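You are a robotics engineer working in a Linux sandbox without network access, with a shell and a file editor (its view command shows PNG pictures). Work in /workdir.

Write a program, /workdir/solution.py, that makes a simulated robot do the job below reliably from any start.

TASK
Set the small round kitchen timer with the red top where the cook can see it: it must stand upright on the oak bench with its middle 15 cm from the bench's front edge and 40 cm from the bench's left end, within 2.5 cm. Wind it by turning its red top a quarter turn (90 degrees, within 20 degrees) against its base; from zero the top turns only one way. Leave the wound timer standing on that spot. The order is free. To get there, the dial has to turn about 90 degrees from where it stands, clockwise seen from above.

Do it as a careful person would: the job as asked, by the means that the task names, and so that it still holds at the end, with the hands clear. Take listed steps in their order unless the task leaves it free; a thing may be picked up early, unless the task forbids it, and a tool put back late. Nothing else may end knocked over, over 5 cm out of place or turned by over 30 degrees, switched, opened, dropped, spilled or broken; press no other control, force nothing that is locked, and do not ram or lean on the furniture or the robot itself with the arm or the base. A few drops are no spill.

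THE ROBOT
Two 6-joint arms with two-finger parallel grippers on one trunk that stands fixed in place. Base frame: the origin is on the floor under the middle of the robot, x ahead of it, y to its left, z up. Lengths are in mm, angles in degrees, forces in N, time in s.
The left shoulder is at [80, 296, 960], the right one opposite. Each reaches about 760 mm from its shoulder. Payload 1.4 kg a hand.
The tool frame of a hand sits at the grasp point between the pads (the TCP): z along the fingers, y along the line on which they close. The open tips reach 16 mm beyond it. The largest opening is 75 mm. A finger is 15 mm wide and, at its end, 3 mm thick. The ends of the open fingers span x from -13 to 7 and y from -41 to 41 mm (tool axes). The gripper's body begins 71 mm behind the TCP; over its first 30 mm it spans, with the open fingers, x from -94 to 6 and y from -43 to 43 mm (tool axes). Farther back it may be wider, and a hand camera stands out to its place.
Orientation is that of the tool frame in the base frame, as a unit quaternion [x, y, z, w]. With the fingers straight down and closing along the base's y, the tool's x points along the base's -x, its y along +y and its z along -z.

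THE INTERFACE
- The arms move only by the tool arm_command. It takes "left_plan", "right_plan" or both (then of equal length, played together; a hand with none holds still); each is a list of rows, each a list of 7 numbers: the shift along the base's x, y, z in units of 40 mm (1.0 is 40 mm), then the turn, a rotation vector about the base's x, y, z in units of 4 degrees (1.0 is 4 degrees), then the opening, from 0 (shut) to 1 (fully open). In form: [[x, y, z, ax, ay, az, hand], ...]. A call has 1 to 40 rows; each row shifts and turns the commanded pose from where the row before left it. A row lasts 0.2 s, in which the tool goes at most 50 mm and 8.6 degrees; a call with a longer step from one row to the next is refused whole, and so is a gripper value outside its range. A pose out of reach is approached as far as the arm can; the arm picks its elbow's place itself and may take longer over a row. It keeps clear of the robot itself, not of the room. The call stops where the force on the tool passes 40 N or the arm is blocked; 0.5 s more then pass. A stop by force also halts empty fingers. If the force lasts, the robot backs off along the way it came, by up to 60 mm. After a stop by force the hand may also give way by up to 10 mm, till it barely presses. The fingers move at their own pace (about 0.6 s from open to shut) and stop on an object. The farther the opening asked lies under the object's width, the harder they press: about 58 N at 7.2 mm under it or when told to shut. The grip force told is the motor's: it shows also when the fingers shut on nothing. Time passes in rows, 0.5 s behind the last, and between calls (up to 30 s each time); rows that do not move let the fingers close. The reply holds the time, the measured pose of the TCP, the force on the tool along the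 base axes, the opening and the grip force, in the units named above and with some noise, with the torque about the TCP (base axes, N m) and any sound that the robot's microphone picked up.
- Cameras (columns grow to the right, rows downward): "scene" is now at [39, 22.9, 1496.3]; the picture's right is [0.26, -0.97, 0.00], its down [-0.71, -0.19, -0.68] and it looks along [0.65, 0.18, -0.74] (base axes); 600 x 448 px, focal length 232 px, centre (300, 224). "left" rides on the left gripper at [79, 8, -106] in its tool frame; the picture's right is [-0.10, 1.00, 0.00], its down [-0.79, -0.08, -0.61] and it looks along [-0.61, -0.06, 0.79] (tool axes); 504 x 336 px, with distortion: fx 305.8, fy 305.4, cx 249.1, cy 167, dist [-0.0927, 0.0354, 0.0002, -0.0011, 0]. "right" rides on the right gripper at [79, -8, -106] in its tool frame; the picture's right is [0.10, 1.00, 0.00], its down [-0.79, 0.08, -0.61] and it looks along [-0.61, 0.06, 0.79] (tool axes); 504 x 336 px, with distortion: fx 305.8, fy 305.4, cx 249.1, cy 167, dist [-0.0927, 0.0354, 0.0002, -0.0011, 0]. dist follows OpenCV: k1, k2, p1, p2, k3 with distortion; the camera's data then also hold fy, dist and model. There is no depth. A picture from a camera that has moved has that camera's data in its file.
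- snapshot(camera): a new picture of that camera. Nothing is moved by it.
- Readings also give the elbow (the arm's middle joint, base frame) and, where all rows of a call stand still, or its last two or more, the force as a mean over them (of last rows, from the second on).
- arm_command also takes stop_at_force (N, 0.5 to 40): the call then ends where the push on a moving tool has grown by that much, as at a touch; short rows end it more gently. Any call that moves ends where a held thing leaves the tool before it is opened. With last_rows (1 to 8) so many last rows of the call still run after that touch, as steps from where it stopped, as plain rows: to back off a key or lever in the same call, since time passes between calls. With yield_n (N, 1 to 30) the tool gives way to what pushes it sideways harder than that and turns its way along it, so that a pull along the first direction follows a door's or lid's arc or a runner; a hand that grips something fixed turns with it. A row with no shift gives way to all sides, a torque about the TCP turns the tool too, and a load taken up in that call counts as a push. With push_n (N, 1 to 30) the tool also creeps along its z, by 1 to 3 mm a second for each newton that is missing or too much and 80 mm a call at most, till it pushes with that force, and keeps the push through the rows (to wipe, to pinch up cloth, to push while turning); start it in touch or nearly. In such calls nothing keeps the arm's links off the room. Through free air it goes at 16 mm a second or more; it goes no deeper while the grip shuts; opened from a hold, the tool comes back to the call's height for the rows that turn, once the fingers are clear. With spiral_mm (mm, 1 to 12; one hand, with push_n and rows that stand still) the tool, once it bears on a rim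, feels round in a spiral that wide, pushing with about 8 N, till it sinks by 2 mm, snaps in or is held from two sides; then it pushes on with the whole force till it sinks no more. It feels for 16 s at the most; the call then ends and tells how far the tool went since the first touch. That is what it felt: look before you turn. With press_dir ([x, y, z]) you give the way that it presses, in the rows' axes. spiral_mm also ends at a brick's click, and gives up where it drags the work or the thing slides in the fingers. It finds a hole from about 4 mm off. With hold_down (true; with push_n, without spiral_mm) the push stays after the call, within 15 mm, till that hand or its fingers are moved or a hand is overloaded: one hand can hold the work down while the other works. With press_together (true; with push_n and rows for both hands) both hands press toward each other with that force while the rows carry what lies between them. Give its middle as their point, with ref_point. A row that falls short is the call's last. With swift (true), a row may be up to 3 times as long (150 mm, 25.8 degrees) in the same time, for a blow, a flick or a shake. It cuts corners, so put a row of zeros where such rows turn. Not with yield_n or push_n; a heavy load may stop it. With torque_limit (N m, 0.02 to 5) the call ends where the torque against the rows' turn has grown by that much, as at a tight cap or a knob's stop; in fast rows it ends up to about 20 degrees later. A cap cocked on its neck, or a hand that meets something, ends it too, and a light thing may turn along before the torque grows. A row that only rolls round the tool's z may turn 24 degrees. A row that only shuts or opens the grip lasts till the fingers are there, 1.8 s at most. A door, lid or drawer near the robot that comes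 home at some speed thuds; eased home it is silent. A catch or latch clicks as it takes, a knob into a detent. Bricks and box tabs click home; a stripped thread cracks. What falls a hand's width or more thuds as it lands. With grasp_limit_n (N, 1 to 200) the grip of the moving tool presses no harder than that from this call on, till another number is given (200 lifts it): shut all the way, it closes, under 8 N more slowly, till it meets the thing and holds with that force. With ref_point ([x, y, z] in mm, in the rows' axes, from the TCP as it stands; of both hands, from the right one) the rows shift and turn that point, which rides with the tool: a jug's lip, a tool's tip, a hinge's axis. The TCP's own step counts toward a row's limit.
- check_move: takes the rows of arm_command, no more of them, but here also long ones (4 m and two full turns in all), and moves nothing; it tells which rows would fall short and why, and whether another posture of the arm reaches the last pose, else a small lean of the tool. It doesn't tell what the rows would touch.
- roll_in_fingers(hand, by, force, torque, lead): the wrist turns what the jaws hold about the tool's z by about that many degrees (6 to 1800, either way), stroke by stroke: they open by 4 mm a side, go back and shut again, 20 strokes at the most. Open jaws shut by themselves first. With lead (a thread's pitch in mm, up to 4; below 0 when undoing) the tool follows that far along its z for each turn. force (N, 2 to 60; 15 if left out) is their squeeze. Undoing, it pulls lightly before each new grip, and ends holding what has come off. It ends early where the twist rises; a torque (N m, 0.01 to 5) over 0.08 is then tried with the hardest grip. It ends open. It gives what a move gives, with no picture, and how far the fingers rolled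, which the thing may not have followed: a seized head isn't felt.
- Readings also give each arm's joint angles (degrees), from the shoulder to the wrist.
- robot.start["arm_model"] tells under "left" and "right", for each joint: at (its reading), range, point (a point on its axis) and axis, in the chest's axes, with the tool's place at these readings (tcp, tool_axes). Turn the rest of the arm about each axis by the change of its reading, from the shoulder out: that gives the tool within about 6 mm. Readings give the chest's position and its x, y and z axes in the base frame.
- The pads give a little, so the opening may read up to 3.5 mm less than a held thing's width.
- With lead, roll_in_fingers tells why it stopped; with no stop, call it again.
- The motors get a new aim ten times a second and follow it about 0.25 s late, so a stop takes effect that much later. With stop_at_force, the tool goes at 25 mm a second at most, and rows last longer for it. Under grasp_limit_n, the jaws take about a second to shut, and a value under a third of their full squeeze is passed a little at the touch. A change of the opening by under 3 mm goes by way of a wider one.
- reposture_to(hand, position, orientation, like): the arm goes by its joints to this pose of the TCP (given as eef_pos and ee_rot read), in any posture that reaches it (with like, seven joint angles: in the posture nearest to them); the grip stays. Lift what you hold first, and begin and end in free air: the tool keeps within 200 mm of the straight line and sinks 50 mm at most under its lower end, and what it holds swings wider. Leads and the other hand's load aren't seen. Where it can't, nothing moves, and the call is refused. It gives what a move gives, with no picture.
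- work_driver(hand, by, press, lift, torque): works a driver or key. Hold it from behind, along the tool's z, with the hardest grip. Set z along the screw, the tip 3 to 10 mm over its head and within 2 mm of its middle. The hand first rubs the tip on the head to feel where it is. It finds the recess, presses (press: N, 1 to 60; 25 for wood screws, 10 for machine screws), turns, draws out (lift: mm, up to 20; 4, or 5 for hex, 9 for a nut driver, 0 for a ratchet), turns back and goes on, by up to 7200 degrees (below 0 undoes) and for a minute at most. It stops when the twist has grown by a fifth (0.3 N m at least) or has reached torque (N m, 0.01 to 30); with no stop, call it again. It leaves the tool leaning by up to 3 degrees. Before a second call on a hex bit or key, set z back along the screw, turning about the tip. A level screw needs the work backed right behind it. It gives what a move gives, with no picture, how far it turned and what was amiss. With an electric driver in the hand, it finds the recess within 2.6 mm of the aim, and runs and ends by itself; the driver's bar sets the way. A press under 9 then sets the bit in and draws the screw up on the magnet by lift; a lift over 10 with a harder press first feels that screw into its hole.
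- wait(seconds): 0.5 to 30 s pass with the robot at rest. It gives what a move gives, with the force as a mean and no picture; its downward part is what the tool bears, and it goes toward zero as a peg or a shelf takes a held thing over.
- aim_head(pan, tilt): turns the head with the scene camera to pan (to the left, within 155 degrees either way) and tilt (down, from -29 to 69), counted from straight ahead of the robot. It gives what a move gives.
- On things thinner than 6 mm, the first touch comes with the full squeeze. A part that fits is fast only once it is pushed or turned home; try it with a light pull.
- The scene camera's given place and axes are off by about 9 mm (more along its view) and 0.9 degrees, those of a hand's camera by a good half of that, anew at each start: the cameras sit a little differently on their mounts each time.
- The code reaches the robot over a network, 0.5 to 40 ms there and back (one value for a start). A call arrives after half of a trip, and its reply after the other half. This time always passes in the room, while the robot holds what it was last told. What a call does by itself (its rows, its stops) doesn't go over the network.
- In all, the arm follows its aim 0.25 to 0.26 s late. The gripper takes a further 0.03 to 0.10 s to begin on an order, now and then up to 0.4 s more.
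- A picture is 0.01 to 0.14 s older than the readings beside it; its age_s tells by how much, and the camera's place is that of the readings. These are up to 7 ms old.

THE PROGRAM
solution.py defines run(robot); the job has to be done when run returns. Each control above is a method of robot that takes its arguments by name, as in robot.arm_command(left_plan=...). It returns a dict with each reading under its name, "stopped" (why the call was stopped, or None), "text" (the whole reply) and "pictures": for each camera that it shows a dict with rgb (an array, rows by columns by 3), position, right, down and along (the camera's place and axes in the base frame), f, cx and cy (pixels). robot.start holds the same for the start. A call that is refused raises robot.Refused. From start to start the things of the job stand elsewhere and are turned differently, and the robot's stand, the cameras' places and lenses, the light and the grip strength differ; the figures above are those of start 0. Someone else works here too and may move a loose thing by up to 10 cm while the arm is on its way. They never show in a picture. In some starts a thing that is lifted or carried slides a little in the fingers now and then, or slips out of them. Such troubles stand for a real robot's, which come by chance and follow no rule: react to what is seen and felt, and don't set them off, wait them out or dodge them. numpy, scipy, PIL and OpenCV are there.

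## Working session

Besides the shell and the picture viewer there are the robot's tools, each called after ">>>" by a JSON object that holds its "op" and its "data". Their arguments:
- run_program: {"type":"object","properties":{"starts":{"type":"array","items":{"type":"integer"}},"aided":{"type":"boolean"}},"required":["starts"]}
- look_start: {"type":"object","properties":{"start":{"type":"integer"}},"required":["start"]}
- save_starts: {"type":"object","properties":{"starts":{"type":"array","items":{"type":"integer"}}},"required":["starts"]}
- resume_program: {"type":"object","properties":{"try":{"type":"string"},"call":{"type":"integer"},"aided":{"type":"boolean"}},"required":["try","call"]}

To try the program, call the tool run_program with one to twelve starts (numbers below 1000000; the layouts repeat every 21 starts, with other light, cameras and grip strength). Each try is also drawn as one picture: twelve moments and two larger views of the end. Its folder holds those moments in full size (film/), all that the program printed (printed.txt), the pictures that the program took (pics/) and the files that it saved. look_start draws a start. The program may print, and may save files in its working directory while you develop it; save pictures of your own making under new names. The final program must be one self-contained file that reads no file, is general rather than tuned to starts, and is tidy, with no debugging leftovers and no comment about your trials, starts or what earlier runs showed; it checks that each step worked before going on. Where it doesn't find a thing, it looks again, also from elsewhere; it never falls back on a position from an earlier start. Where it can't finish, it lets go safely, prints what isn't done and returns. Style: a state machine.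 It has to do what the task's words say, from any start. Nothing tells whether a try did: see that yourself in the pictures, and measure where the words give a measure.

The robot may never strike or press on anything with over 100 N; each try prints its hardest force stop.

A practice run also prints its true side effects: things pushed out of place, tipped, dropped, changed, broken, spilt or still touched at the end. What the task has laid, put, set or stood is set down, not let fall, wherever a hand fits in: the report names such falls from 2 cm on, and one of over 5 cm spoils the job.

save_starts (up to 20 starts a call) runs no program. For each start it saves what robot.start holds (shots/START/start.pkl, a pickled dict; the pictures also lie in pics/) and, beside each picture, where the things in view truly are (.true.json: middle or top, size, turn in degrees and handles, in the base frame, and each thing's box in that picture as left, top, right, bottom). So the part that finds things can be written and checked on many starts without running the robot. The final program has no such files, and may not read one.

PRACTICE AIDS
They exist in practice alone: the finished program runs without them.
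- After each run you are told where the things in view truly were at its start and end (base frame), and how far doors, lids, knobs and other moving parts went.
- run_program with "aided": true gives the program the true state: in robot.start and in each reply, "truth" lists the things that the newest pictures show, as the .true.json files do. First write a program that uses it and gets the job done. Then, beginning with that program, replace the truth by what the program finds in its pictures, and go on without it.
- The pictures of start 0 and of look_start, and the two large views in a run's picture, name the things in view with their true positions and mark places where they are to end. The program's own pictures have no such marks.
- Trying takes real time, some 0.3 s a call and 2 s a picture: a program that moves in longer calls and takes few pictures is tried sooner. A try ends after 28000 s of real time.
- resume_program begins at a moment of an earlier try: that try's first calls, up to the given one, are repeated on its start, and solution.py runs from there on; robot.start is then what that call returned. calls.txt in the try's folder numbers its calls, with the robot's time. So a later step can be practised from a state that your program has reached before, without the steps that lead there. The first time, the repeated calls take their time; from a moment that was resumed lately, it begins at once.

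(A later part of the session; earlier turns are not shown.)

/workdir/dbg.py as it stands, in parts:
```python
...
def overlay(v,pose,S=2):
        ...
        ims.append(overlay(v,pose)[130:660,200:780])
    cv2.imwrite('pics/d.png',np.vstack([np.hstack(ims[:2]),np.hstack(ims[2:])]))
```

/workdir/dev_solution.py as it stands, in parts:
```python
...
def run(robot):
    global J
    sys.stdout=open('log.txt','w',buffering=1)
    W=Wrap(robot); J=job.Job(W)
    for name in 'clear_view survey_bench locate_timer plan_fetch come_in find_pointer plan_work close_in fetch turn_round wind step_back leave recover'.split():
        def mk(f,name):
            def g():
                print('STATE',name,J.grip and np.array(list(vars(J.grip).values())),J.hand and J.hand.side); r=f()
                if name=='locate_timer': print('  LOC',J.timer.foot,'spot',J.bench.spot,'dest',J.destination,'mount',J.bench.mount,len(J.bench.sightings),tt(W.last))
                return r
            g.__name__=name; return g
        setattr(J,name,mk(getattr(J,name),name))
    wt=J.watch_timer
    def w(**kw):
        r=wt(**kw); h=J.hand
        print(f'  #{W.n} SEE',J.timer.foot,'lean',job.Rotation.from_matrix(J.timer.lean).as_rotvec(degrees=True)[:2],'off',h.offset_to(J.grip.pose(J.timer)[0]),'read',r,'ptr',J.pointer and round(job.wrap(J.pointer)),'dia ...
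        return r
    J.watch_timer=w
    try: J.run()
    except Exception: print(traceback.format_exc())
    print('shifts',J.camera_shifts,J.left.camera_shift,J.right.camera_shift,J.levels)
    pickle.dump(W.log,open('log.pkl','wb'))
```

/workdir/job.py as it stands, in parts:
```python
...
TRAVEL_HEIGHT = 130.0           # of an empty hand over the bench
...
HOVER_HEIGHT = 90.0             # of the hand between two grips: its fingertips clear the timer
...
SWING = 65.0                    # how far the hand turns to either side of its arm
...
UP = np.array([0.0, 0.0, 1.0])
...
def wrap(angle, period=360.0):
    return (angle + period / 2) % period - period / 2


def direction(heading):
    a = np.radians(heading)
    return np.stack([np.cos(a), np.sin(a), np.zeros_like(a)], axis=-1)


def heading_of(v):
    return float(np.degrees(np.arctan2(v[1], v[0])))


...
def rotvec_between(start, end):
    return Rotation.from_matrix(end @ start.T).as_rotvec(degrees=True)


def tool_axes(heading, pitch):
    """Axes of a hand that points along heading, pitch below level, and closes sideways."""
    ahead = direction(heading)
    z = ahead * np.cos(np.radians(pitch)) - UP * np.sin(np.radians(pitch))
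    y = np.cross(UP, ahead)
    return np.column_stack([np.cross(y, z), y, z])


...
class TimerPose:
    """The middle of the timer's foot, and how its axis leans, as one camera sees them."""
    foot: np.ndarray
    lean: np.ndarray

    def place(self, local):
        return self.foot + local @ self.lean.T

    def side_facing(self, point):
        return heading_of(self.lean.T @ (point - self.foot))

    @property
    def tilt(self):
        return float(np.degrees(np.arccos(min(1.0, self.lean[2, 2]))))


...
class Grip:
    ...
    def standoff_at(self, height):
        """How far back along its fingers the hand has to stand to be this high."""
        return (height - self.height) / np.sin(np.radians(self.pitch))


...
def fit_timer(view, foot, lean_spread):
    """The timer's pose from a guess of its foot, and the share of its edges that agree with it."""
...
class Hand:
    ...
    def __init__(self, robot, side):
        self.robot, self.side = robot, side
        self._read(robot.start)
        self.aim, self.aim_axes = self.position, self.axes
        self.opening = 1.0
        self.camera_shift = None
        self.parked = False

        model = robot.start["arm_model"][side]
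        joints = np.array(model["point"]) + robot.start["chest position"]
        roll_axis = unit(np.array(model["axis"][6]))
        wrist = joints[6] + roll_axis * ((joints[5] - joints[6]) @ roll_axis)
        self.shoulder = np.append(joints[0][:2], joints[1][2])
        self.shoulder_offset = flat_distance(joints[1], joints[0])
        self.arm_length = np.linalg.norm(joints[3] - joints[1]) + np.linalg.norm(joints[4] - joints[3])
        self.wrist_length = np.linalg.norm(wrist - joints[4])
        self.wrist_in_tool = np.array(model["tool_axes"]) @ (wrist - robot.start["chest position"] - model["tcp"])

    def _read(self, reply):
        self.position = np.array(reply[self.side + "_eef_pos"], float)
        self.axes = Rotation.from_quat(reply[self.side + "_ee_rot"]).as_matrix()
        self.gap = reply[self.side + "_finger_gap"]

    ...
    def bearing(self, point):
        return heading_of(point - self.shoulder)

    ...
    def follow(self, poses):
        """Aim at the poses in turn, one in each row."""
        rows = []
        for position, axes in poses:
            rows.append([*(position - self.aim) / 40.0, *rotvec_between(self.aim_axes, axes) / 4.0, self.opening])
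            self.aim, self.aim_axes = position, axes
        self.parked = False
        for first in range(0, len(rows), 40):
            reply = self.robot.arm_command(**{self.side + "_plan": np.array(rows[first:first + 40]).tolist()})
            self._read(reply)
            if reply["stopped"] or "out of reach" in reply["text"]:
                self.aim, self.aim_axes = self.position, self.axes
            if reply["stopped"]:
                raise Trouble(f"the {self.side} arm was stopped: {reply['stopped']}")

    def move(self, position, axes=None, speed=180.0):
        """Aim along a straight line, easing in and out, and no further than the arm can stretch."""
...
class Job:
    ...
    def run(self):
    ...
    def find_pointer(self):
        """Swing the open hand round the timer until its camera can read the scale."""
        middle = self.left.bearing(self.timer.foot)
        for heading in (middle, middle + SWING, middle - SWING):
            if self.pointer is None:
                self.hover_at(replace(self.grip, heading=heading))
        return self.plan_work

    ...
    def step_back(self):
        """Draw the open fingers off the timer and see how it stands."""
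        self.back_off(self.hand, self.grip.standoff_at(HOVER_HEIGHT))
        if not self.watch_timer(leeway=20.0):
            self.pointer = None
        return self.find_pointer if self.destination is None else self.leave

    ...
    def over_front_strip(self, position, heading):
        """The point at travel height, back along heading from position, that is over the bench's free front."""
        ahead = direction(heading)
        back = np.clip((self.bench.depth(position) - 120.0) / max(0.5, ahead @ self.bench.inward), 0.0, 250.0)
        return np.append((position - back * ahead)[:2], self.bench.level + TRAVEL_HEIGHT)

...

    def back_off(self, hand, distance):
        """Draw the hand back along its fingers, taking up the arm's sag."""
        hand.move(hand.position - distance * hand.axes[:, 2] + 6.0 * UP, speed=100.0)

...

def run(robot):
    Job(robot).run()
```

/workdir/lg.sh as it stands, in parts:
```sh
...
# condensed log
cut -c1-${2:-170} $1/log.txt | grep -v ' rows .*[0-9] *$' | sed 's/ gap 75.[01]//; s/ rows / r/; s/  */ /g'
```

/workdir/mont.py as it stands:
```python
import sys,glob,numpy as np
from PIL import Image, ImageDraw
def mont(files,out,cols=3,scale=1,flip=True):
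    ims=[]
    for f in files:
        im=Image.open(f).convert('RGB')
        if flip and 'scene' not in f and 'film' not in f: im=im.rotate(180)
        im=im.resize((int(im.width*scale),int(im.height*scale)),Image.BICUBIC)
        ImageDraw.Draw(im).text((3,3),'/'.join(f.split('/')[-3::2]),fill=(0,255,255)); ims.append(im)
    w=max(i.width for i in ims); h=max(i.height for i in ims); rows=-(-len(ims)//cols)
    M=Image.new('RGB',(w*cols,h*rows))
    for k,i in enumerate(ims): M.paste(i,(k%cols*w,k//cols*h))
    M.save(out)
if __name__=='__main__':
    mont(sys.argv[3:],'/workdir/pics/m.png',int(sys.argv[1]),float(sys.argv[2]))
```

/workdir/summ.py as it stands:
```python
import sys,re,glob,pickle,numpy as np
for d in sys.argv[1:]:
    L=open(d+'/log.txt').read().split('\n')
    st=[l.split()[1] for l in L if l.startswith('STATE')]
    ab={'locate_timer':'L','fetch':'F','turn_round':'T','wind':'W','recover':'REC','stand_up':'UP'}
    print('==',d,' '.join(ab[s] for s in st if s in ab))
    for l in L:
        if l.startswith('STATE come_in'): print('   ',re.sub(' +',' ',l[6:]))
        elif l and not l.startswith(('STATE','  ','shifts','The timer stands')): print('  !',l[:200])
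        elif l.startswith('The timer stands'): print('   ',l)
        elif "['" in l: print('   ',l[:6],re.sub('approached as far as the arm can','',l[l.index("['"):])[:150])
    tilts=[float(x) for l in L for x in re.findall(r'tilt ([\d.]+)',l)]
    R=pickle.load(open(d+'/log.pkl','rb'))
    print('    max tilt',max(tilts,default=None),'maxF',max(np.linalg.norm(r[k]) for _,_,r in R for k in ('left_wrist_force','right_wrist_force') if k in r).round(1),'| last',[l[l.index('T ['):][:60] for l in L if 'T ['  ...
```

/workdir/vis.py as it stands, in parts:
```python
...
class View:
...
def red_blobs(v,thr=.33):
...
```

```bash
cd /workdir && python3 - <<'E'
s=open('job.py').read()
def rep(a,b,n=1):
    global s
    assert s.count(a)==n,(a,s.count(a)); s=s.replace(a,b)
a=s.index('    def back_off('); b=s.index('def run(robot)')
s=s[:a]+'''    def back_off(self, hand):
        """Draw the hand back along its fingers until they clear the timer, taking up the arm's sag."""
        rise = self.levels.get(hand.side, self.bench.level) + HOVER_HEIGHT - hand.position[2]
        if rise > 8.0:
            distance = min(100.0, rise / np.sin(np.radians(hand.pitch)))
            hand.move(hand.position - distance * hand.axes[:, 2] + 6.0 * UP, speed=100.0)

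    def withdraw(self, hand):
        """Back out the way the hand came in, and park it."""
        if not hand.parked:
            self.back_off(hand)
            axes = tool_axes(hand.bearing(hand.position), 65.0) if hand.pitch > 65.0 else None
            hand.move(self.over_front_strip(hand.position, hand.heading), axes)
            self.park(hand)

    def park(self, hand):
        heading = np.sign(hand.shoulder[1]) * 60.0
        position = hand.shoulder + 260.0 * direction(heading)
        hand.move(np.append(position[:2], self.bench.level + TRAVEL_HEIGHT + 10.0), tool_axes(heading, 70.0))
        hand.aim_from_reading()
        hand.parked = True


'''+s[b:]
rep('self.back_off(self.hand, self.grip.standoff_at(HOVER_HEIGHT))','self.back_off(self.hand)')
rep('''        self._read(robot.start)
        self.aim, self.aim_axes = self.position, self.axes
''','''        self._read(robot.start)
        self.aim_from_reading()
''')
rep('''"out of reach" in reply["text"]:
                self.aim, self.aim_axes = self.position, self.axes
''','''"out of reach" in reply["text"]:
                self.aim_from_reading()
''')
rep('''    @property
    def heading(self):
        return wrap(heading_of(self.axes[:, 1]) - 90.0)
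''','''    def aim_from_reading(self):
        """Take the reading for the aim, which the robot changes by itself after a stop."""
        self.aim, self.aim_axes = self.position, self.axes

    @property
    def heading(self):
        return wrap(heading_of(self.axes[:, 1]) - 90.0)

    @property
    def pitch(self):
        return float(np.degrees(np.arcsin(np.clip(-self.axes[2, 2], -1.0, 1.0))))
''')
rep('''        for heading in (middle, middle + SWING, middle - SWING):
            if self.pointer is None:
''','''        for heading in (middle, middle + SWING, middle - SWING):
            if self.pointer is None and abs(wrap(heading - self.hand.heading)) > 10.0:
''')
open('job.py','w').write(s)
d=open('dev_solution.py').read()
d=d.replace("""    wt=J.watch_timer
""","""    wt=J.watch_timer; VIEWS=[]
    tc=job.timer_close_up
    def tcu(view,*a,**k):
        r=tc(view,*a,**k); v=job.copy.copy(view); v.rgb=job.cv2.imencode('.png',v.rgb.astype(np.uint8))[1]
        VIEWS.append(dict(n=W.n,view=vars(v),args=[vars(x) if hasattr(x,'foot') else x for x in a],pose=r and vars(r),truth=W.last.get('truth'),opening=J.hand.opening,side=J.hand.side,tcp=J.hand.position,axes=J.hand.axes)); return r
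    job.timer_close_up=tcu
""").replace("    pickle.dump(W.log,open('log.pkl','wb'))","    pickle.dump(W.log,open('log.pkl','wb')); pickle.dump(VIEWS,open('views.pkl','wb')); job.timer_close_up=tc")
open('dev_solution.py','w').write(d)
E
cp dev_solution.py solution.py
```

```text
(no output)
```

>>> {"op": "run_program", "data": {"starts": [16,1,2,3], "aided": true}}

```text
start 16: the program ran to its end; ended at 195 s after 169 calls; force stops 0; side effects: none; picture: runs/011_start16/film.png
truly, at the start (base frame, mm): kitchen timer middle [680.0, -219.0, 921.0], turned 22.0 degrees; oak bench middle [720.0, -370.0, 887.0], turned -90.0 degrees; dial middle [680.0, -219.0, 952.0], turned to 0.0 degrees (shut 0.0, open 355.0); top drawer middle [567.0, -350.0, 779.0], slid to 0.0 (shut 0.0, open 475.0); second drawer middle [567.0, -350.0, 635.0], slid to 0.0 (shut 0.0, open 475.0); kettle switch middle [673.0, 303.0, 942.0], turned to 0.0 degrees (shut 0.0, open 14.0); pepper mill middle [682.0, -300.0, 981.0], turned -90.0 degrees; bench cupboard door middle [369.0, 237.0, 510.0], turned to 0.0 degrees (shut 0.0, open 108.0); kitchen scale tare button middle [619.0, -626.0, 923.0], slid to -0.0 (shut 0.0, open 2.0); pepper mill head middle [682.0, -300.0, 1087.0], turned to -0.0 degrees (shut 0.0, open 360.0)
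truly, at the end (base frame, mm): kitchen timer middle [494.0, 142.0, 921.0], turned -116.0 degrees; oak bench middle [720.0, -370.0, 887.0], turned -90.0 degrees; dial middle [494.0, 142.0, 952.0], turned to 97.2 degrees (shut 0.0, open 355.0)
truly, parts that move: dial turns from 0 (shut) to 355 (open) degrees: 0 at the start, 0 to 98.4 on the way, 97.2 at the end; top drawer slides from 0 (shut) to 475 (open) mm: 0 at the start, 0 to 0 on the way, 0 at the end; second drawer slides from 0 (shut) to 475 (open) mm: 0 at the start, 0 to 0 on the way, 0 at the end; kettle switch turns from 0 (shut) to 14 (open) degrees: 0 at the start, 0 to 0 on the way, 0 at the end; bench cupboard door turns from 0 (shut) to 108 (open) degrees: 0 at the start, 0 to 0 on the way, 0 at the end; kitchen scale tare button slides from 0 (shut) to 2 (open) mm: -0 at the start, -0 to -0 on the way, -0 at the end; pepper mill head turns from 0 (shut) to 360 (open) degrees: -0 at the start, -0 to -0 on the way, -0 at the end; toaster browning dial turns from 0 (shut) to 250 (open) degrees: 100 at the start, 100 to 100 on the way, 100 at the end

start 1: the program ran to its end; ended at 27 s after 32 calls; force stops 0; side effects: none; picture: runs/011_start1/film.png
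truly, at the start (base frame, mm): kitchen timer middle [542.0, -230.0, 921.0], turned -90.0 degrees; oak bench middle [770.0, -420.0, 887.0], turned -90.0 degrees; dial middle [542.0, -230.0, 952.0], turned to 0.0 degrees (shut 0.0, open 355.0); top drawer middle [617.0, -400.0, 779.0], slid to 0.0 (shut 0.0, open 475.0); pepper mill middle [672.0, -350.0, 981.0], turned -90.0 degrees; bench cupboard door middle [419.0, 187.0, 510.0], turned to 0.0 degrees (shut 0.0, open 108.0); second drawer middle [617.0, -400.0, 635.0], slid to 0.0 (shut 0.0, open 475.0); pepper mill head middle [672.0, -350.0, 1087.0], turned to 0.0 degrees (shut 0.0, open 360.0); kettle switch middle [723.0, 253.0, 942.0], turned to 0.0 degrees (shut 0.0, open 14.0)
truly, at the end (base frame, mm): kitchen timer middle [542.0, -230.0, 921.0], turned -90.0 degrees; oak bench middle [770.0, -420.0, 887.0], turned -90.0 degrees; dial middle [542.0, -230.0, 952.0], turned to 0.0 degrees (shut 0.0, open 355.0)
truly, parts that move: dial turns from 0 (shut) to 355 (open) degrees: 0 at the start, 0 to 0 on the way, 0 at the end; top drawer slides from 0 (shut) to 475 (open) mm: 0 at the start, 0 to 0 on the way, 0 at the end; bench cupboard door turns from 0 (shut) to 108 (open) degrees: 0 at the start, 0 to 0 on the way, 0 at the end; second drawer slides from 0 (shut) to 475 (open) mm: 0 at the start, 0 to 0 on the way, 0 at the end; pepper mill head turns from 0 (shut) to 360 (open) degrees: 0 at the start, 0 to 0 on the way, 0 at the end; kettle switch turns from 0 (shut) to 14 (open) degrees: 0 at the start, 0 to 0 on the way, 0 at the end

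start 2: the program ran to its end; ended at 137 s after 124 calls; force stops 0; side effects: none; picture: runs/011_start2/film.png
truly, at the start (base frame, mm): kitchen timer middle [605.0, -296.0, 921.0], turned -132.0 degrees; oak bench middle [720.0, -370.0, 887.0], turned -90.0 degrees; dial middle [605.0, -296.0, 952.0], turned to 0.0 degrees (shut 0.0, open 355.0); top drawer middle [567.0, -350.0, 779.0], slid to 0.0 (shut 0.0, open 475.0); second drawer middle [567.0, -350.0, 635.0], slid to 0.0 (shut 0.0, open 475.0); kettle switch middle [673.0, 303.0, 942.0], turned to 0.0 degrees (shut 0.0, open 14.0); bench cupboard door middle [369.0, 237.0, 510.0], turned to 0.0 degrees (shut 0.0, open 108.0)
truly, at the end (base frame, mm): kitchen timer middle [490.0, 142.0, 921.0], turned -90.0 degrees; oak bench middle [720.0, -370.0, 887.0], turned -90.0 degrees; dial middle [490.0, 142.0, 952.0], turned to 89.8 degrees (shut 0.0, open 355.0)
truly, parts that move: dial turns from 0 (shut) to 355 (open) degrees: 0 at the start, 0 to 93.1 on the way, 89.8 at the end; top drawer slides from 0 (shut) to 475 (open) mm: 0 at the start, 0 to 0 on the way, 0 at the end; second drawer slides from 0 (shut) to 475 (open) mm: 0 at the start, 0 to 0 on the way, 0 at the end; kettle switch turns from 0 (shut) to 14 (open) degrees: 0 at the start, 0 to 0 on the way, 0 at the end; bench cupboard door turns from 0 (shut) to 108 (open) degrees: 0 at the start, 0 to 0 on the way, 0 at the end; kitchen scale tare button slides from 0 (shut) to 2 (open) mm: -0 at the start, -0 to -0 on the way, -0 at the end; toaster browning dial turns from 0 (shut) to 250 (open) degrees: 100 at the start, 100 to 100 on the way, 100 at the end; pepper mill head turns from 0 (shut) to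 360 (open) degrees: -0 at the start, -0 to -0 on the way, -0 at the end

start 3: the program ran to its end; ended at 204 s after 181 calls; force stops 0; side effects: none; picture: runs/011_start3/film.png
truly, at the start (base frame, mm): kitchen timer middle [621.0, -138.0, 921.0], turned -16.0 degrees; oak bench middle [670.0, -370.0, 887.0], turned -90.0 degrees; dial middle [621.0, -138.0, 952.0], turned to 0.0 degrees (shut 0.0, open 355.0); kettle switch middle [623.0, 303.0, 942.0], turned to 0.0 degrees (shut 0.0, open 14.0); top drawer middle [517.0, -350.0, 779.0], slid to 0.0 (shut 0.0, open 475.0); toaster browning dial middle [602.0, 50.0, 942.0], turned to 100.0 degrees (shut 0.0, open 250.0); kettle middle [720.0, 327.0, 1018.0], turned -90.0 degrees; kettle lid middle [721.0, 355.0, 1119.0], turned to -0.0 degrees (shut 0.0, open 82.0); kettle base middle [720.0, 358.0, 915.0], turned -90.0 degrees
truly, at the end (base frame, mm): kitchen timer middle [448.0, 139.0, 921.0], turned -115.0 degrees; oak bench middle [670.0, -370.0, 887.0], turned -90.0 degrees; dial middle [448.0, 139.0, 952.0], turned to 90.7 degrees (shut 0.0, open 355.0); kitchen scale tare button middle [569.0, -626.0, 923.0], slid to -0.0 (shut 0.0, open 2.0); top drawer middle [517.0, -350.0, 779.0], slid to 0.0 (shut 0.0, open 475.0); dishwasher power button middle [312.0, -855.0, 771.0], slid to -0.0 (shut 0.0, open 2.0)
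truly, parts that move: dial turns from 0 (shut) to 355 (open) degrees: 0 at the start, 0 to 94.2 on the way, 90.7 at the end; kettle switch turns from 0 (shut) to 14 (open) degrees: 0 at the start, 0 to 0 on the way, 0 at the end; top drawer slides from 0 (shut) to 475 (open) mm: 0 at the start, 0 to 0 on the way, 0 at the end; toaster browning dial turns from 0 (shut) to 250 (open) degrees: 100 at the start, 100 to 100 on the way, 100 at the end; kettle lid turns from 0 (shut) to 82 (open) degrees: -0 at the start, -0 to -0 on the way, -0 at the end; pepper mill head turns from 0 (shut) to 360 (open) degrees: -0 at the start, -0 to -0 on the way, -0 at the end; second drawer slides from 0 (shut) to 475 (open) mm: 0 at the start, 0 to 0 on the way, 0 at the end; kitchen scale tare button slides from 0 (shut) to 2 (open) mm: -0 at the start, -0 to -0 on the way, -0 at the end
```

```bash
cd /workdir && python3 summ.py runs/011_start*; ls runs/011_start1/pics | grep scene.png | tr '\n' ' '; python3 mont.py 3 0.85 $(ls runs/011_start1/pics/*scene.png | sed -n 2,7p)
```

```text
== runs/011_start1 L REC L REC L REC L REC L REC L REC L REC L REC L
    The timer stands 324 mm from its spot and is wound by 0 degrees.
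  ! locate_timer: there is no room to wind the timer
    The timer stands 324 mm from its spot and is wound by 0 degrees.
  ! locate_timer: there is no room to wind the timer
    The timer stands 324 mm from its spot and is wound by 0 degrees.
  ! locate_timer: there is no room to wind the timer
    The timer stands 324 mm from its spot and is wound by 0 degrees.
  ! locate_timer: there is no room to wind the timer
    The timer stands 324 mm from its spot and is wound by 0 degrees.
  ! locate_timer: there is no room to wind the timer
    The timer stands 324 mm from its spot and is wound by 0 degrees.
  ! locate_timer: there is no room to wind the timer
    The timer stands 324 mm from its spot and is wound by 0 degrees.
  ! locate_timer: there is no room to wind the timer
    The timer stands 324 mm from its spot and is wound by 0 degrees.
  ! locate_timer: there is no room to wind the timer
    The timer stands 324 mm from its spot and is wound by 0 degrees.
  ! locate_timer: there is no room to wind the timer
  ! Not finished: too many steps went wrong.
  ! The timer is not known to stand on its spot.
  ! The timer is not wound by a quarter turn; it was last read at 0 degrees.
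    max tilt 0.0 maxF 4.6 | last ['T [542, -230, 921] yaw -90 tilt 0 dial 0  '] []
== runs/011_start16 L REC L F L T T W L F L
    The timer stands 410 mm from its spot and is wound by 0 degrees.
    come_in [-37.5 26. 52.5 -5.5] right
  ! come_in: the timer is 50 mm from where it was
    The timer stands 413 mm from its spot and is wound by 0 degrees.
    come_in [-15.6 22. 54. -7. ] right
    The timer stands 54 mm from its spot and is wound by 0 degrees.
    come_in [-23.2 74. 40. 3. ] left
      #69  ['left hand out of reach, : row 1 (row 1: joint 4 at its end (1 is at the shoulder); short by 8.0 mm and 0.0 degrees)']
      #92  ['left hand out of reach, : row 6 (row 6: joint 4 at its end (1 is at the shoulder); short by 6.0 mm and 0.0 degrees)']
    The timer stands 63 mm from its spot and is wound by 96 degrees.
    come_in [-24.6 55. 40. 2. ] left
    The timer stands 2 mm from its spot and is wound by 97 degrees.
  ! Done.
    max tilt 7.0 maxF 12.1 | last ['T [494, 142, 921] yaw -116 tilt 0 dial 97.2'] ['spot [493.7 145.1 899.4] d']
== runs/011_start2 L REC L F L W L F L
    The timer stands 455 mm from its spot and is wound by 0 degrees.
    come_in [ 0.4 50. 40. 2. ] right
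  ! close_in: the hand's camera shows no upright timer
    The timer stands 431 mm from its spot and is wound by -1 degrees.
    come_in [ 1.8 50. 40. 2. ] right
    The timer stands 45 mm from its spot and is wound by 3 degrees.
    come_in [-21.4 74. 40. 3. ] left
    The timer stands 44 mm from its spot and is wound by 95 degrees.
    come_in [-21.9 55. 40. 2. ] left
    The timer stands 2 mm from its spot and is wound by 90 degrees.
  ! Done.
    max tilt 4.0 maxF 16.1 | last ['T [490, 142, 921] yaw -90 tilt 0 dial 89.8'] ['spot [491.8 142.9 901.6] d']
== runs/011_start3 L F REC L F L T T W L F L
    The timer stands 335 mm from its spot and is wound by 0 degrees.
    come_in [15.7 50. 40. 2. ] right
      #31  ['stopped in row 10 (right hand): the held thing left the tool; the commanded pose is now the measured one']
  ! fetch: the right arm was stopped: stopped in row 10 (right hand): the held thing left the tool; the commanded pose is now the measured one
    The timer stands 322 mm from its spot and is wound by 6 degrees.
    come_in [16. 55. 40. 2.] right
    The timer stands 12 mm from its spot and is wound by 6 degrees.
    come_in [-24.9 74. 40. 3. ] left
    The timer stands 23 mm from its spot and is wound by 95 degrees.
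    come_in [-26.4 55. 40. 2. ] left
    The timer stands 4 mm from its spot and is wound by 92 degrees.
  ! Done.
    max tilt 6.0 maxF 13.8 | last ['T [448, 139, 921] yaw -115 tilt 0 dial 90.7'] ['spot [441.5 136.4 906.3] d']
000_scene.png 008_scene.png 010_scene.png 012_scene.png 014_scene.png 016_scene.png 018_scene.png 020_scene.png 022_scene.png 024_scene.png 026_scene.png 028_scene.png 030_scene.png 032_scene.png 034_scene.png 
```

View /workdir/pics/m.png

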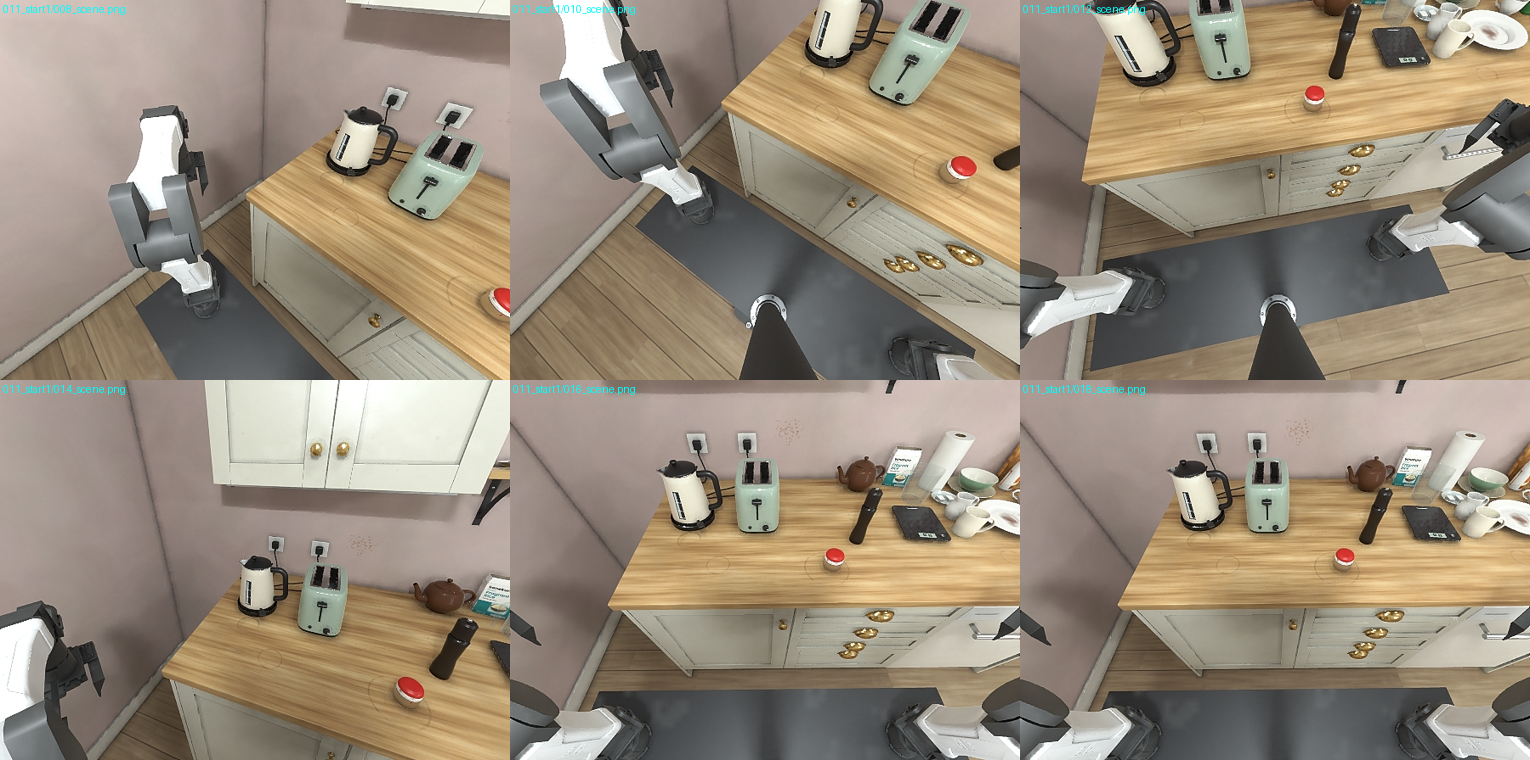

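```bash
cd /workdir && f(){ cut -c1-200 | sed 's/ gap 75.[01]//; s/ rows / r/; s/  */ /g'; }; sed -n '/STATE close_in/,/STATE locate/p' runs/011_start2/log.txt | head -12 | f; echo; sed -n '/STATE fetch/,/STATE locate/p' runs/011_start3/log.txt | head -12 | f; grep SEE runs/011_start3/log.txt | sed -n 1,16p | f
cat > vw.py <<'E'
import pickle, numpy as np, cv2, job
from dbg import overlay
def load(d):
    out=[]
    for e in pickle.load(open(d+'/views.pkl','rb')):
        v=job.View.__new__(job.View); v.__dict__.update(e['view']); v.rgb=cv2.imdecode(v.rgb,1).astype(np.float32); e['view']=v; e['dir']=d
        e['pose']=e['pose'] and job.TimerPose(**e['pose']); out.append(e)
    return out
def sheet(items,cols=3,S=1.5,crop=None):
    ims=[]
    for v,pose,label in items:
        im=np.ascontiguousarray(overlay(v,pose,S)); 
        if crop: im=np.ascontiguousarray(im[:,int(im.shape[1]*.2):int(im.shape[1]*.8)])
        cv2.putText(im,label,(5,15),0,.5,(255,255,0),1); ims.append(im)
    while len(ims)%cols: ims.append(ims[0]*0)
    cv2.imwrite('pics/d.png',np.vstack([np.hstack(ims[i:i+cols]) for i in range(0,len(ims),cols)]))
E
python3 - <<'E'
from vw import *
items=[]
V=load('runs/011_start2')
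for e in V:
    if e['pose'] is None:
        for foot in [p-job.CAP_MIDDLE*job.UP for p in job.red_blobs(e['view'])[:2]]+[e['args'][0]]:
            p,s=job.fit_timer(e['view'],foot,5.0); print(foot,p and p.foot,s)
        items.append((e['view'],p,f"2 #{e['n']}"))
    elif e['pose'].tilt>15: items.append((e['view'],e['pose'],f"2 #{e['n']} tilt"))
for d in ('runs/011_start16','runs/011_start2','runs/011_start3'):
    V=load(d)
    for a,b in zip(V,V[1:]):
        if a['pose'] and b['pose'] and a['opening']==1 and b['opening']==0:
            dl=np.linalg.norm(job.rotvec_between(a['pose'].lean,b['pose'].lean)); print(d,b['n'],round(dl,1),b['pose'].foot-a['pose'].foot)
            if dl>2.5: items.append((b['view'],b['pose'],f"{d} #{b['n']}"))
sheet(items,3,1.5,True)
E
```

```text
STATE close_in [ 0.4 50. 40. 2. ] right
 #26 29.1 r r6 aim [ 594.5 -299.6 956.8] err [-3.9 1.5 3.4] F [-9.1, 0.5, -1.7] gap 74.9 T [523, -285, 921] yaw -136 tilt 0 dial 0 
close_in: the hand's camera shows no upright timer
STATE recover [ 0.4 50. 40. 2. ] right
 #28 30.4 r r4 aim [ 567.7 -299.5 996. ] err [ 1.9 1.7 -3.9] F [8.7, -0.4, 1.4] gap 74.9 
 #29 31.9 r r5 aim [ 462.4 -298.3 1030. ] err [5. 0.9 0.2] F [4.2, 0.3, 0.2] gap 74.9 
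 #30 35.6 r r16 aim [ 190.1 -525.3 1040. ] err [1.1 2.1 0. ] F [0.1, 2.5, -2.4] gap 74.9 
STATE locate_timer [ 0.4 50. 40. 2. ] right
STATE close_in [ 1.8 50. 40. 2. ] right
 #38 44.5 r r6 aim [ 514.3 -285.8 959.5] err [-4.8 -1.3 -0.4] F [-5.1, 0.8, -0.2] gap 74.9 
 #39 SEE [ 525.6 -284.4 896.7] lean [2.4 2.3] off [ 19.7 0.5 -22.5] read True ptr 130 dial -1.8 
 #40 46.1 r r5 aim [ 534. -285.2 937. ] err [-4.8 -1.4 0. ] F [-5.5, 0.3, -1.4] gap 74.9 

STATE fetch [15.7 50. 40. 2. ] right
 #29 SEE [ 626. -132.2 911.9] lean [-1.9 0.4] off [ 0.2 0.2 -4.9] read True ptr -98 dial 5.8 
 #30 31.0 r r2 aim [ 631. -129.1 972.5] err [-1.4 -1.1 3.3] F [-10.8, -3.5, -3.1] gap 60.5 T [611, -140, 924] yaw -15 tilt 6 dial -0 
 #31 33.4 r r13 aim [ 449.9 -180.3 972.5] err [59.7 15.3 0.2] F [-4.0, -1.1, -1.5] gap 0.0 T [596, -145, 921] yaw -14 tilt 0 dial 0.5 stopped in row 10 (right hand): the held thing left the too
fetch: the right arm was stopped: stopped in row 10 (right hand): the held thing left the tool; the commanded pose is now the measured one
STATE recover [15.7 50. 40. 2. ] right
 #32 35.0 r r3 aim [ 509.6 -165. 972.7] err [0.2 0. 0.1] F [-1.6, 0.5, 1.6] gap 74.6 
 #33 36.3 r r4 aim [ 487. -170.4 1007.7] err [ 1.5 -0.8 -11. ] F [0.2, -1.1, -3.1] gap 74.6 
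 #34 37.6 r r4 aim [ 414.5 -191.6 1030. ] err [ 4.5 1. -3.2] F [5.2, 0.8, 2.8] gap 74.6 
 #35 41.8 r r18 aim [ 190. -525.2 1040. ] err [ 3.4 2. -2.9] F [-0.3, 3.1, -2.9] gap 74.6 
STATE locate_timer [15.7 50. 40. 2. ] right
STATE fetch [16. 55. 40. 2.] right
 #21 SEE [ 628.8 -132.1 916.1] lean [-0.7 -2.9] off [ 73. 9.7 -68.2] read True ptr -102 dial 1.5 
 #23 SEE [ 628.1 -132.3 916. ] lean [-0.7 -2.9] off [ 48. 0.4 -50.7] read True ptr -102 dial 1.8 
 #25 SEE [ 627.2 -132.2 915.3] lean [-0.6 -3.2] off [ 20. -0.4 -23.6] read True ptr -102 dial 2.1 
 #27 SEE [ 626. -132.3 911.7] lean [-1.1 0.5] off [ 1.4 -0.5 -4.6] read False ptr -102 dial 2.1 
 #29 SEE [ 626. -132.2 911.9] lean [-1.9 0.4] off [ 0.2 0.2 -4.9] read True ptr -98 dial 5.8 
 #40 SEE [ 603.8 -138.7 914.4] lean [-0.5 -3. ] off [ 69. 9.8 -75.8] read True ptr -102 dial 1.5 
 #42 SEE [ 603. -139.7 914.3] lean [-0.5 -2.9] off [ 40.4 0.6 -56.6] read True ptr -101 dial 2.4 
 #44 SEE [ 601.1 -140.2 913.3] lean [-0.5 -3. ] off [ 17.6 -0.3 -20.3] read True ptr -101 dial 2.0 
 #46 SEE [ 600. -140.1 912.7] lean [-0.3 -3. ] off [-1.8 -0.5 -1.4] read True ptr -100 dial 3.0 
 #48 SEE [ 600.2 -140. 913. ] lean [-0.3 -3.1] off [-1.6 0.2 -1.2] read True ptr -100 dial 3.1 
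 #52 SEE [442.5 151.1 918.9] lean [-0.1 -3.6] off [ 17.9 -2. -13.8] read True ptr -60 dial 6.0 
 #59 SEE [435.6 147.2 919.2] lean [ 2. -2.2] off [ 49.8 -4.1 -45. ] read False ptr -60 dial 6.0 
 #68 SEE [442.8 120.1 905.6] lean [-1.3 -2.1] off [ 33.7 -4.7 -86.8] read False ptr None dial 6.0 
 #70 SEE [441.5 120.9 905.8] lean [-1.4 -2.3] off [ 15.1 -2.4 -53.8] read False ptr None dial 6.0 
 #73 SEE [438.8 123.9 904.9] lean [-0.7 -1.7] off [ 14.7 -0.9 -53.7] read False ptr None dial 6.0 
 #76 SEE [441.1 120.1 905.8] lean [-2.1 -2.1] off [ 17.6 2.7 -45.8] read False ptr None dial 6.0 
[ 522.8 -284.3  898.2] [ 522.9 -282.5  900.6] 0.453781512605042
[ 606.3 -294.9  896. ] None 0.0
runs/011_start16 40 0.2 [0.7 1.6 0.5]
runs/011_start16 79 0.1 [-3.3 -0.1  0.2]
runs/011_start16 105 0.1 [-0.6 -1.1 -0.1]
runs/011_start16 125 0.2 [-0.6  1.2  0.2]
runs/011_start16 153 0.1 [ 0.4  0.1 -0.1]
runs/011_start2 43 0.5 [ 0.1 -0.2 -0. ]
runs/011_start2 76 0.1 [ 0.1 -0.3  0. ]
runs/011_start2 106 0.1 [ 0.4 -0.5 -0.1]
runs/011_start3 29 0.8 [0.  0.2 0.2]
runs/011_start3 48 0.1 [0.2 0.  0.3]
runs/011_start3 87 0.1 [ 1.7 -0.1 -0. ]
runs/011_start3 118 0.2 [1.8 0.8 0.1]
runs/011_start3 138 0.1 [ 0.4 -1.6 -0. ]
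runs/011_start3 166 0.5 [-1.4 -1.9  0.1]
```

View /workdir/pics/d.png

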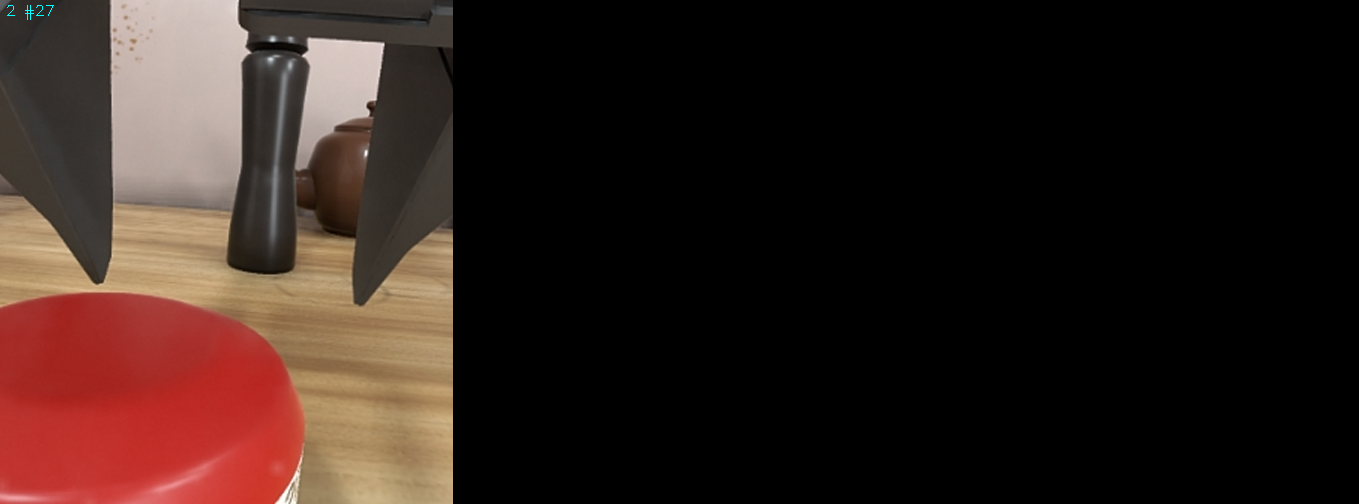

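```bash
cd /workdir && f(){ cut -c1-200 | sed 's/ gap 75.[01]//; s/ rows / r/; s/  */ /g'; }; sed -n '/#24 /,/#29 /p;/#48 /,/#60 /p' runs/011_start3/log.txt | f; python3 - <<'E'
from vw import *
V=load('runs/011_start3')
items=[(e['view'],e['pose'],f"#{e['n']}") for e in V if e['n'] in (25,27,29,48,52,59)]
for v,p,l in items: print(l,job.fit_timer(v,p.foot,5.0)[1])
sheet(items,3,1.6,True)
E
```

```text
 #24 27.0 r r6 aim [ 612.5 -134.6 975.5] err [-5. -1.6 3.5] F [-12.3, -4.3, -4.5] gap 74.9 
 #25 SEE [ 627.2 -132.2 915.3] lean [-0.6 -3.2] off [ 20. -0.4 -23.6] read True ptr -102 dial 2.1 
 #26 28.6 r r5 aim [ 631.8 -129.3 951.9] err [-5. -1.6 4.4] F [-4.8, -1.8, -1.0] gap 74.9 
 #27 SEE [ 626. -132.3 911.7] lean [-1.1 0.5] off [ 1.4 -0.5 -4.6] read False ptr -102 dial 2.1 
 #28 30.0 r r3 aim [ 631.8 -129.3 951.9] err [-3.7 -1.2 4.9] F [-4.1, -0.8, 0.7] gap 60.5 T [621, -137, 921] yaw -15 tilt 0 dial -0 
STATE fetch [15.7 50. 40. 2. ] right
 #29 SEE [ 626. -132.2 911.9] lean [-1.9 0.4] off [ 0.2 0.2 -4.9] read True ptr -98 dial 5.8 
 #48 SEE [ 600.2 -140. 913. ] lean [-0.3 -3.1] off [-1.6 0.2 -1.2] read True ptr -100 dial 3.1 
 #49 56.2 r r2 aim [ 601.3 -139. 970.3] err [-7.3 -2.8 -8.8] F [-5.6, -1.1, -4.6] gap 60.8 T [587, -148, 928] yaw -14 tilt 2 dial 0.5 
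 #50 58.9 r r11 aim [ 448.8 -182.7 970.3] err [-1.3 -1.7 -3.1] F [5.2, 0.7, 0.4] gap 60.5 T [460, -186, 921] yaw -11 tilt 0 dial 0 
 #51 63.8 r r22 aim [429.4 146.2 970.2] err [-0.7 -6.6 2.5] F [-5.3, -8.1, 0.7] gap 60.5 T [443, 135, 922] yaw 24 tilt 2 dial 1.9 
 #52 SEE [442.5 151.1 918.9] lean [-0.1 -3.6] off [ 17.9 -2. -13.8] read True ptr -60 dial 6.0 
 #53 65.0 r r3 aim [415.2 131.5 970.2] err [6.1 2.1 2.9] F [6.8, 7.1, 3.2] gap 60.5 T [436, 130, 922] yaw 22 tilt 2 dial -0 
 #54 65.8 r r1 aim [415.2 131.5 966.8] err [6. 2. 6.1] F [5.6, 5.7, 4.2] gap 60.5 T [436, 130, 922] yaw 22 tilt 2 dial 0 
 #55 66.5 r r1 aim [415.2 131.5 962.8] err [5.7 1.8 9.9] F [5.2, 5.7, 4.1] gap 60.5 
 #56 67.2 r r1 aim [415.2 131.5 966.8] err [5.5 1.6 5.8] F [-1.4, -2.1, -0.4] gap 60.5 T [436, 129, 922] yaw 22 tilt 3 dial -0 
 #57 68.6 r r3 aim [415.2 131.5 966.8] err [ 1. -1.8 3.1] F [1.8, 1.1, 1.1] gap 74.9 T [436, 129, 921] yaw 23 tilt 0 dial 0 
STATE step_back [16. 55. 40. 2.] right
 #58 69.9 r r4 aim [ 398.8 112. 1008.7] err [ 1.6 -0.7 -4.4] F [0.4, 1.5, -0.8] gap 74.9 
 #59 SEE [435.6 147.2 919.2] lean [ 2. -2.2] off [ 49.8 -4.1 -45. ] read False ptr -60 dial 6.0 
STATE leave [16. 55. 40. 2.] right
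 #60 70.9 r r2 aim [ 400.4 111.3 1035.9] err [-0.8 -1.9 4.9] F [-6.5, -8.6, -5.8] gap 74.9 
#25 0.991304347826087
#27 0.788135593220339
#29 0.864406779661017
#48 0.9565217391304348
#52 0.9473684210526315
#59 1.0
```

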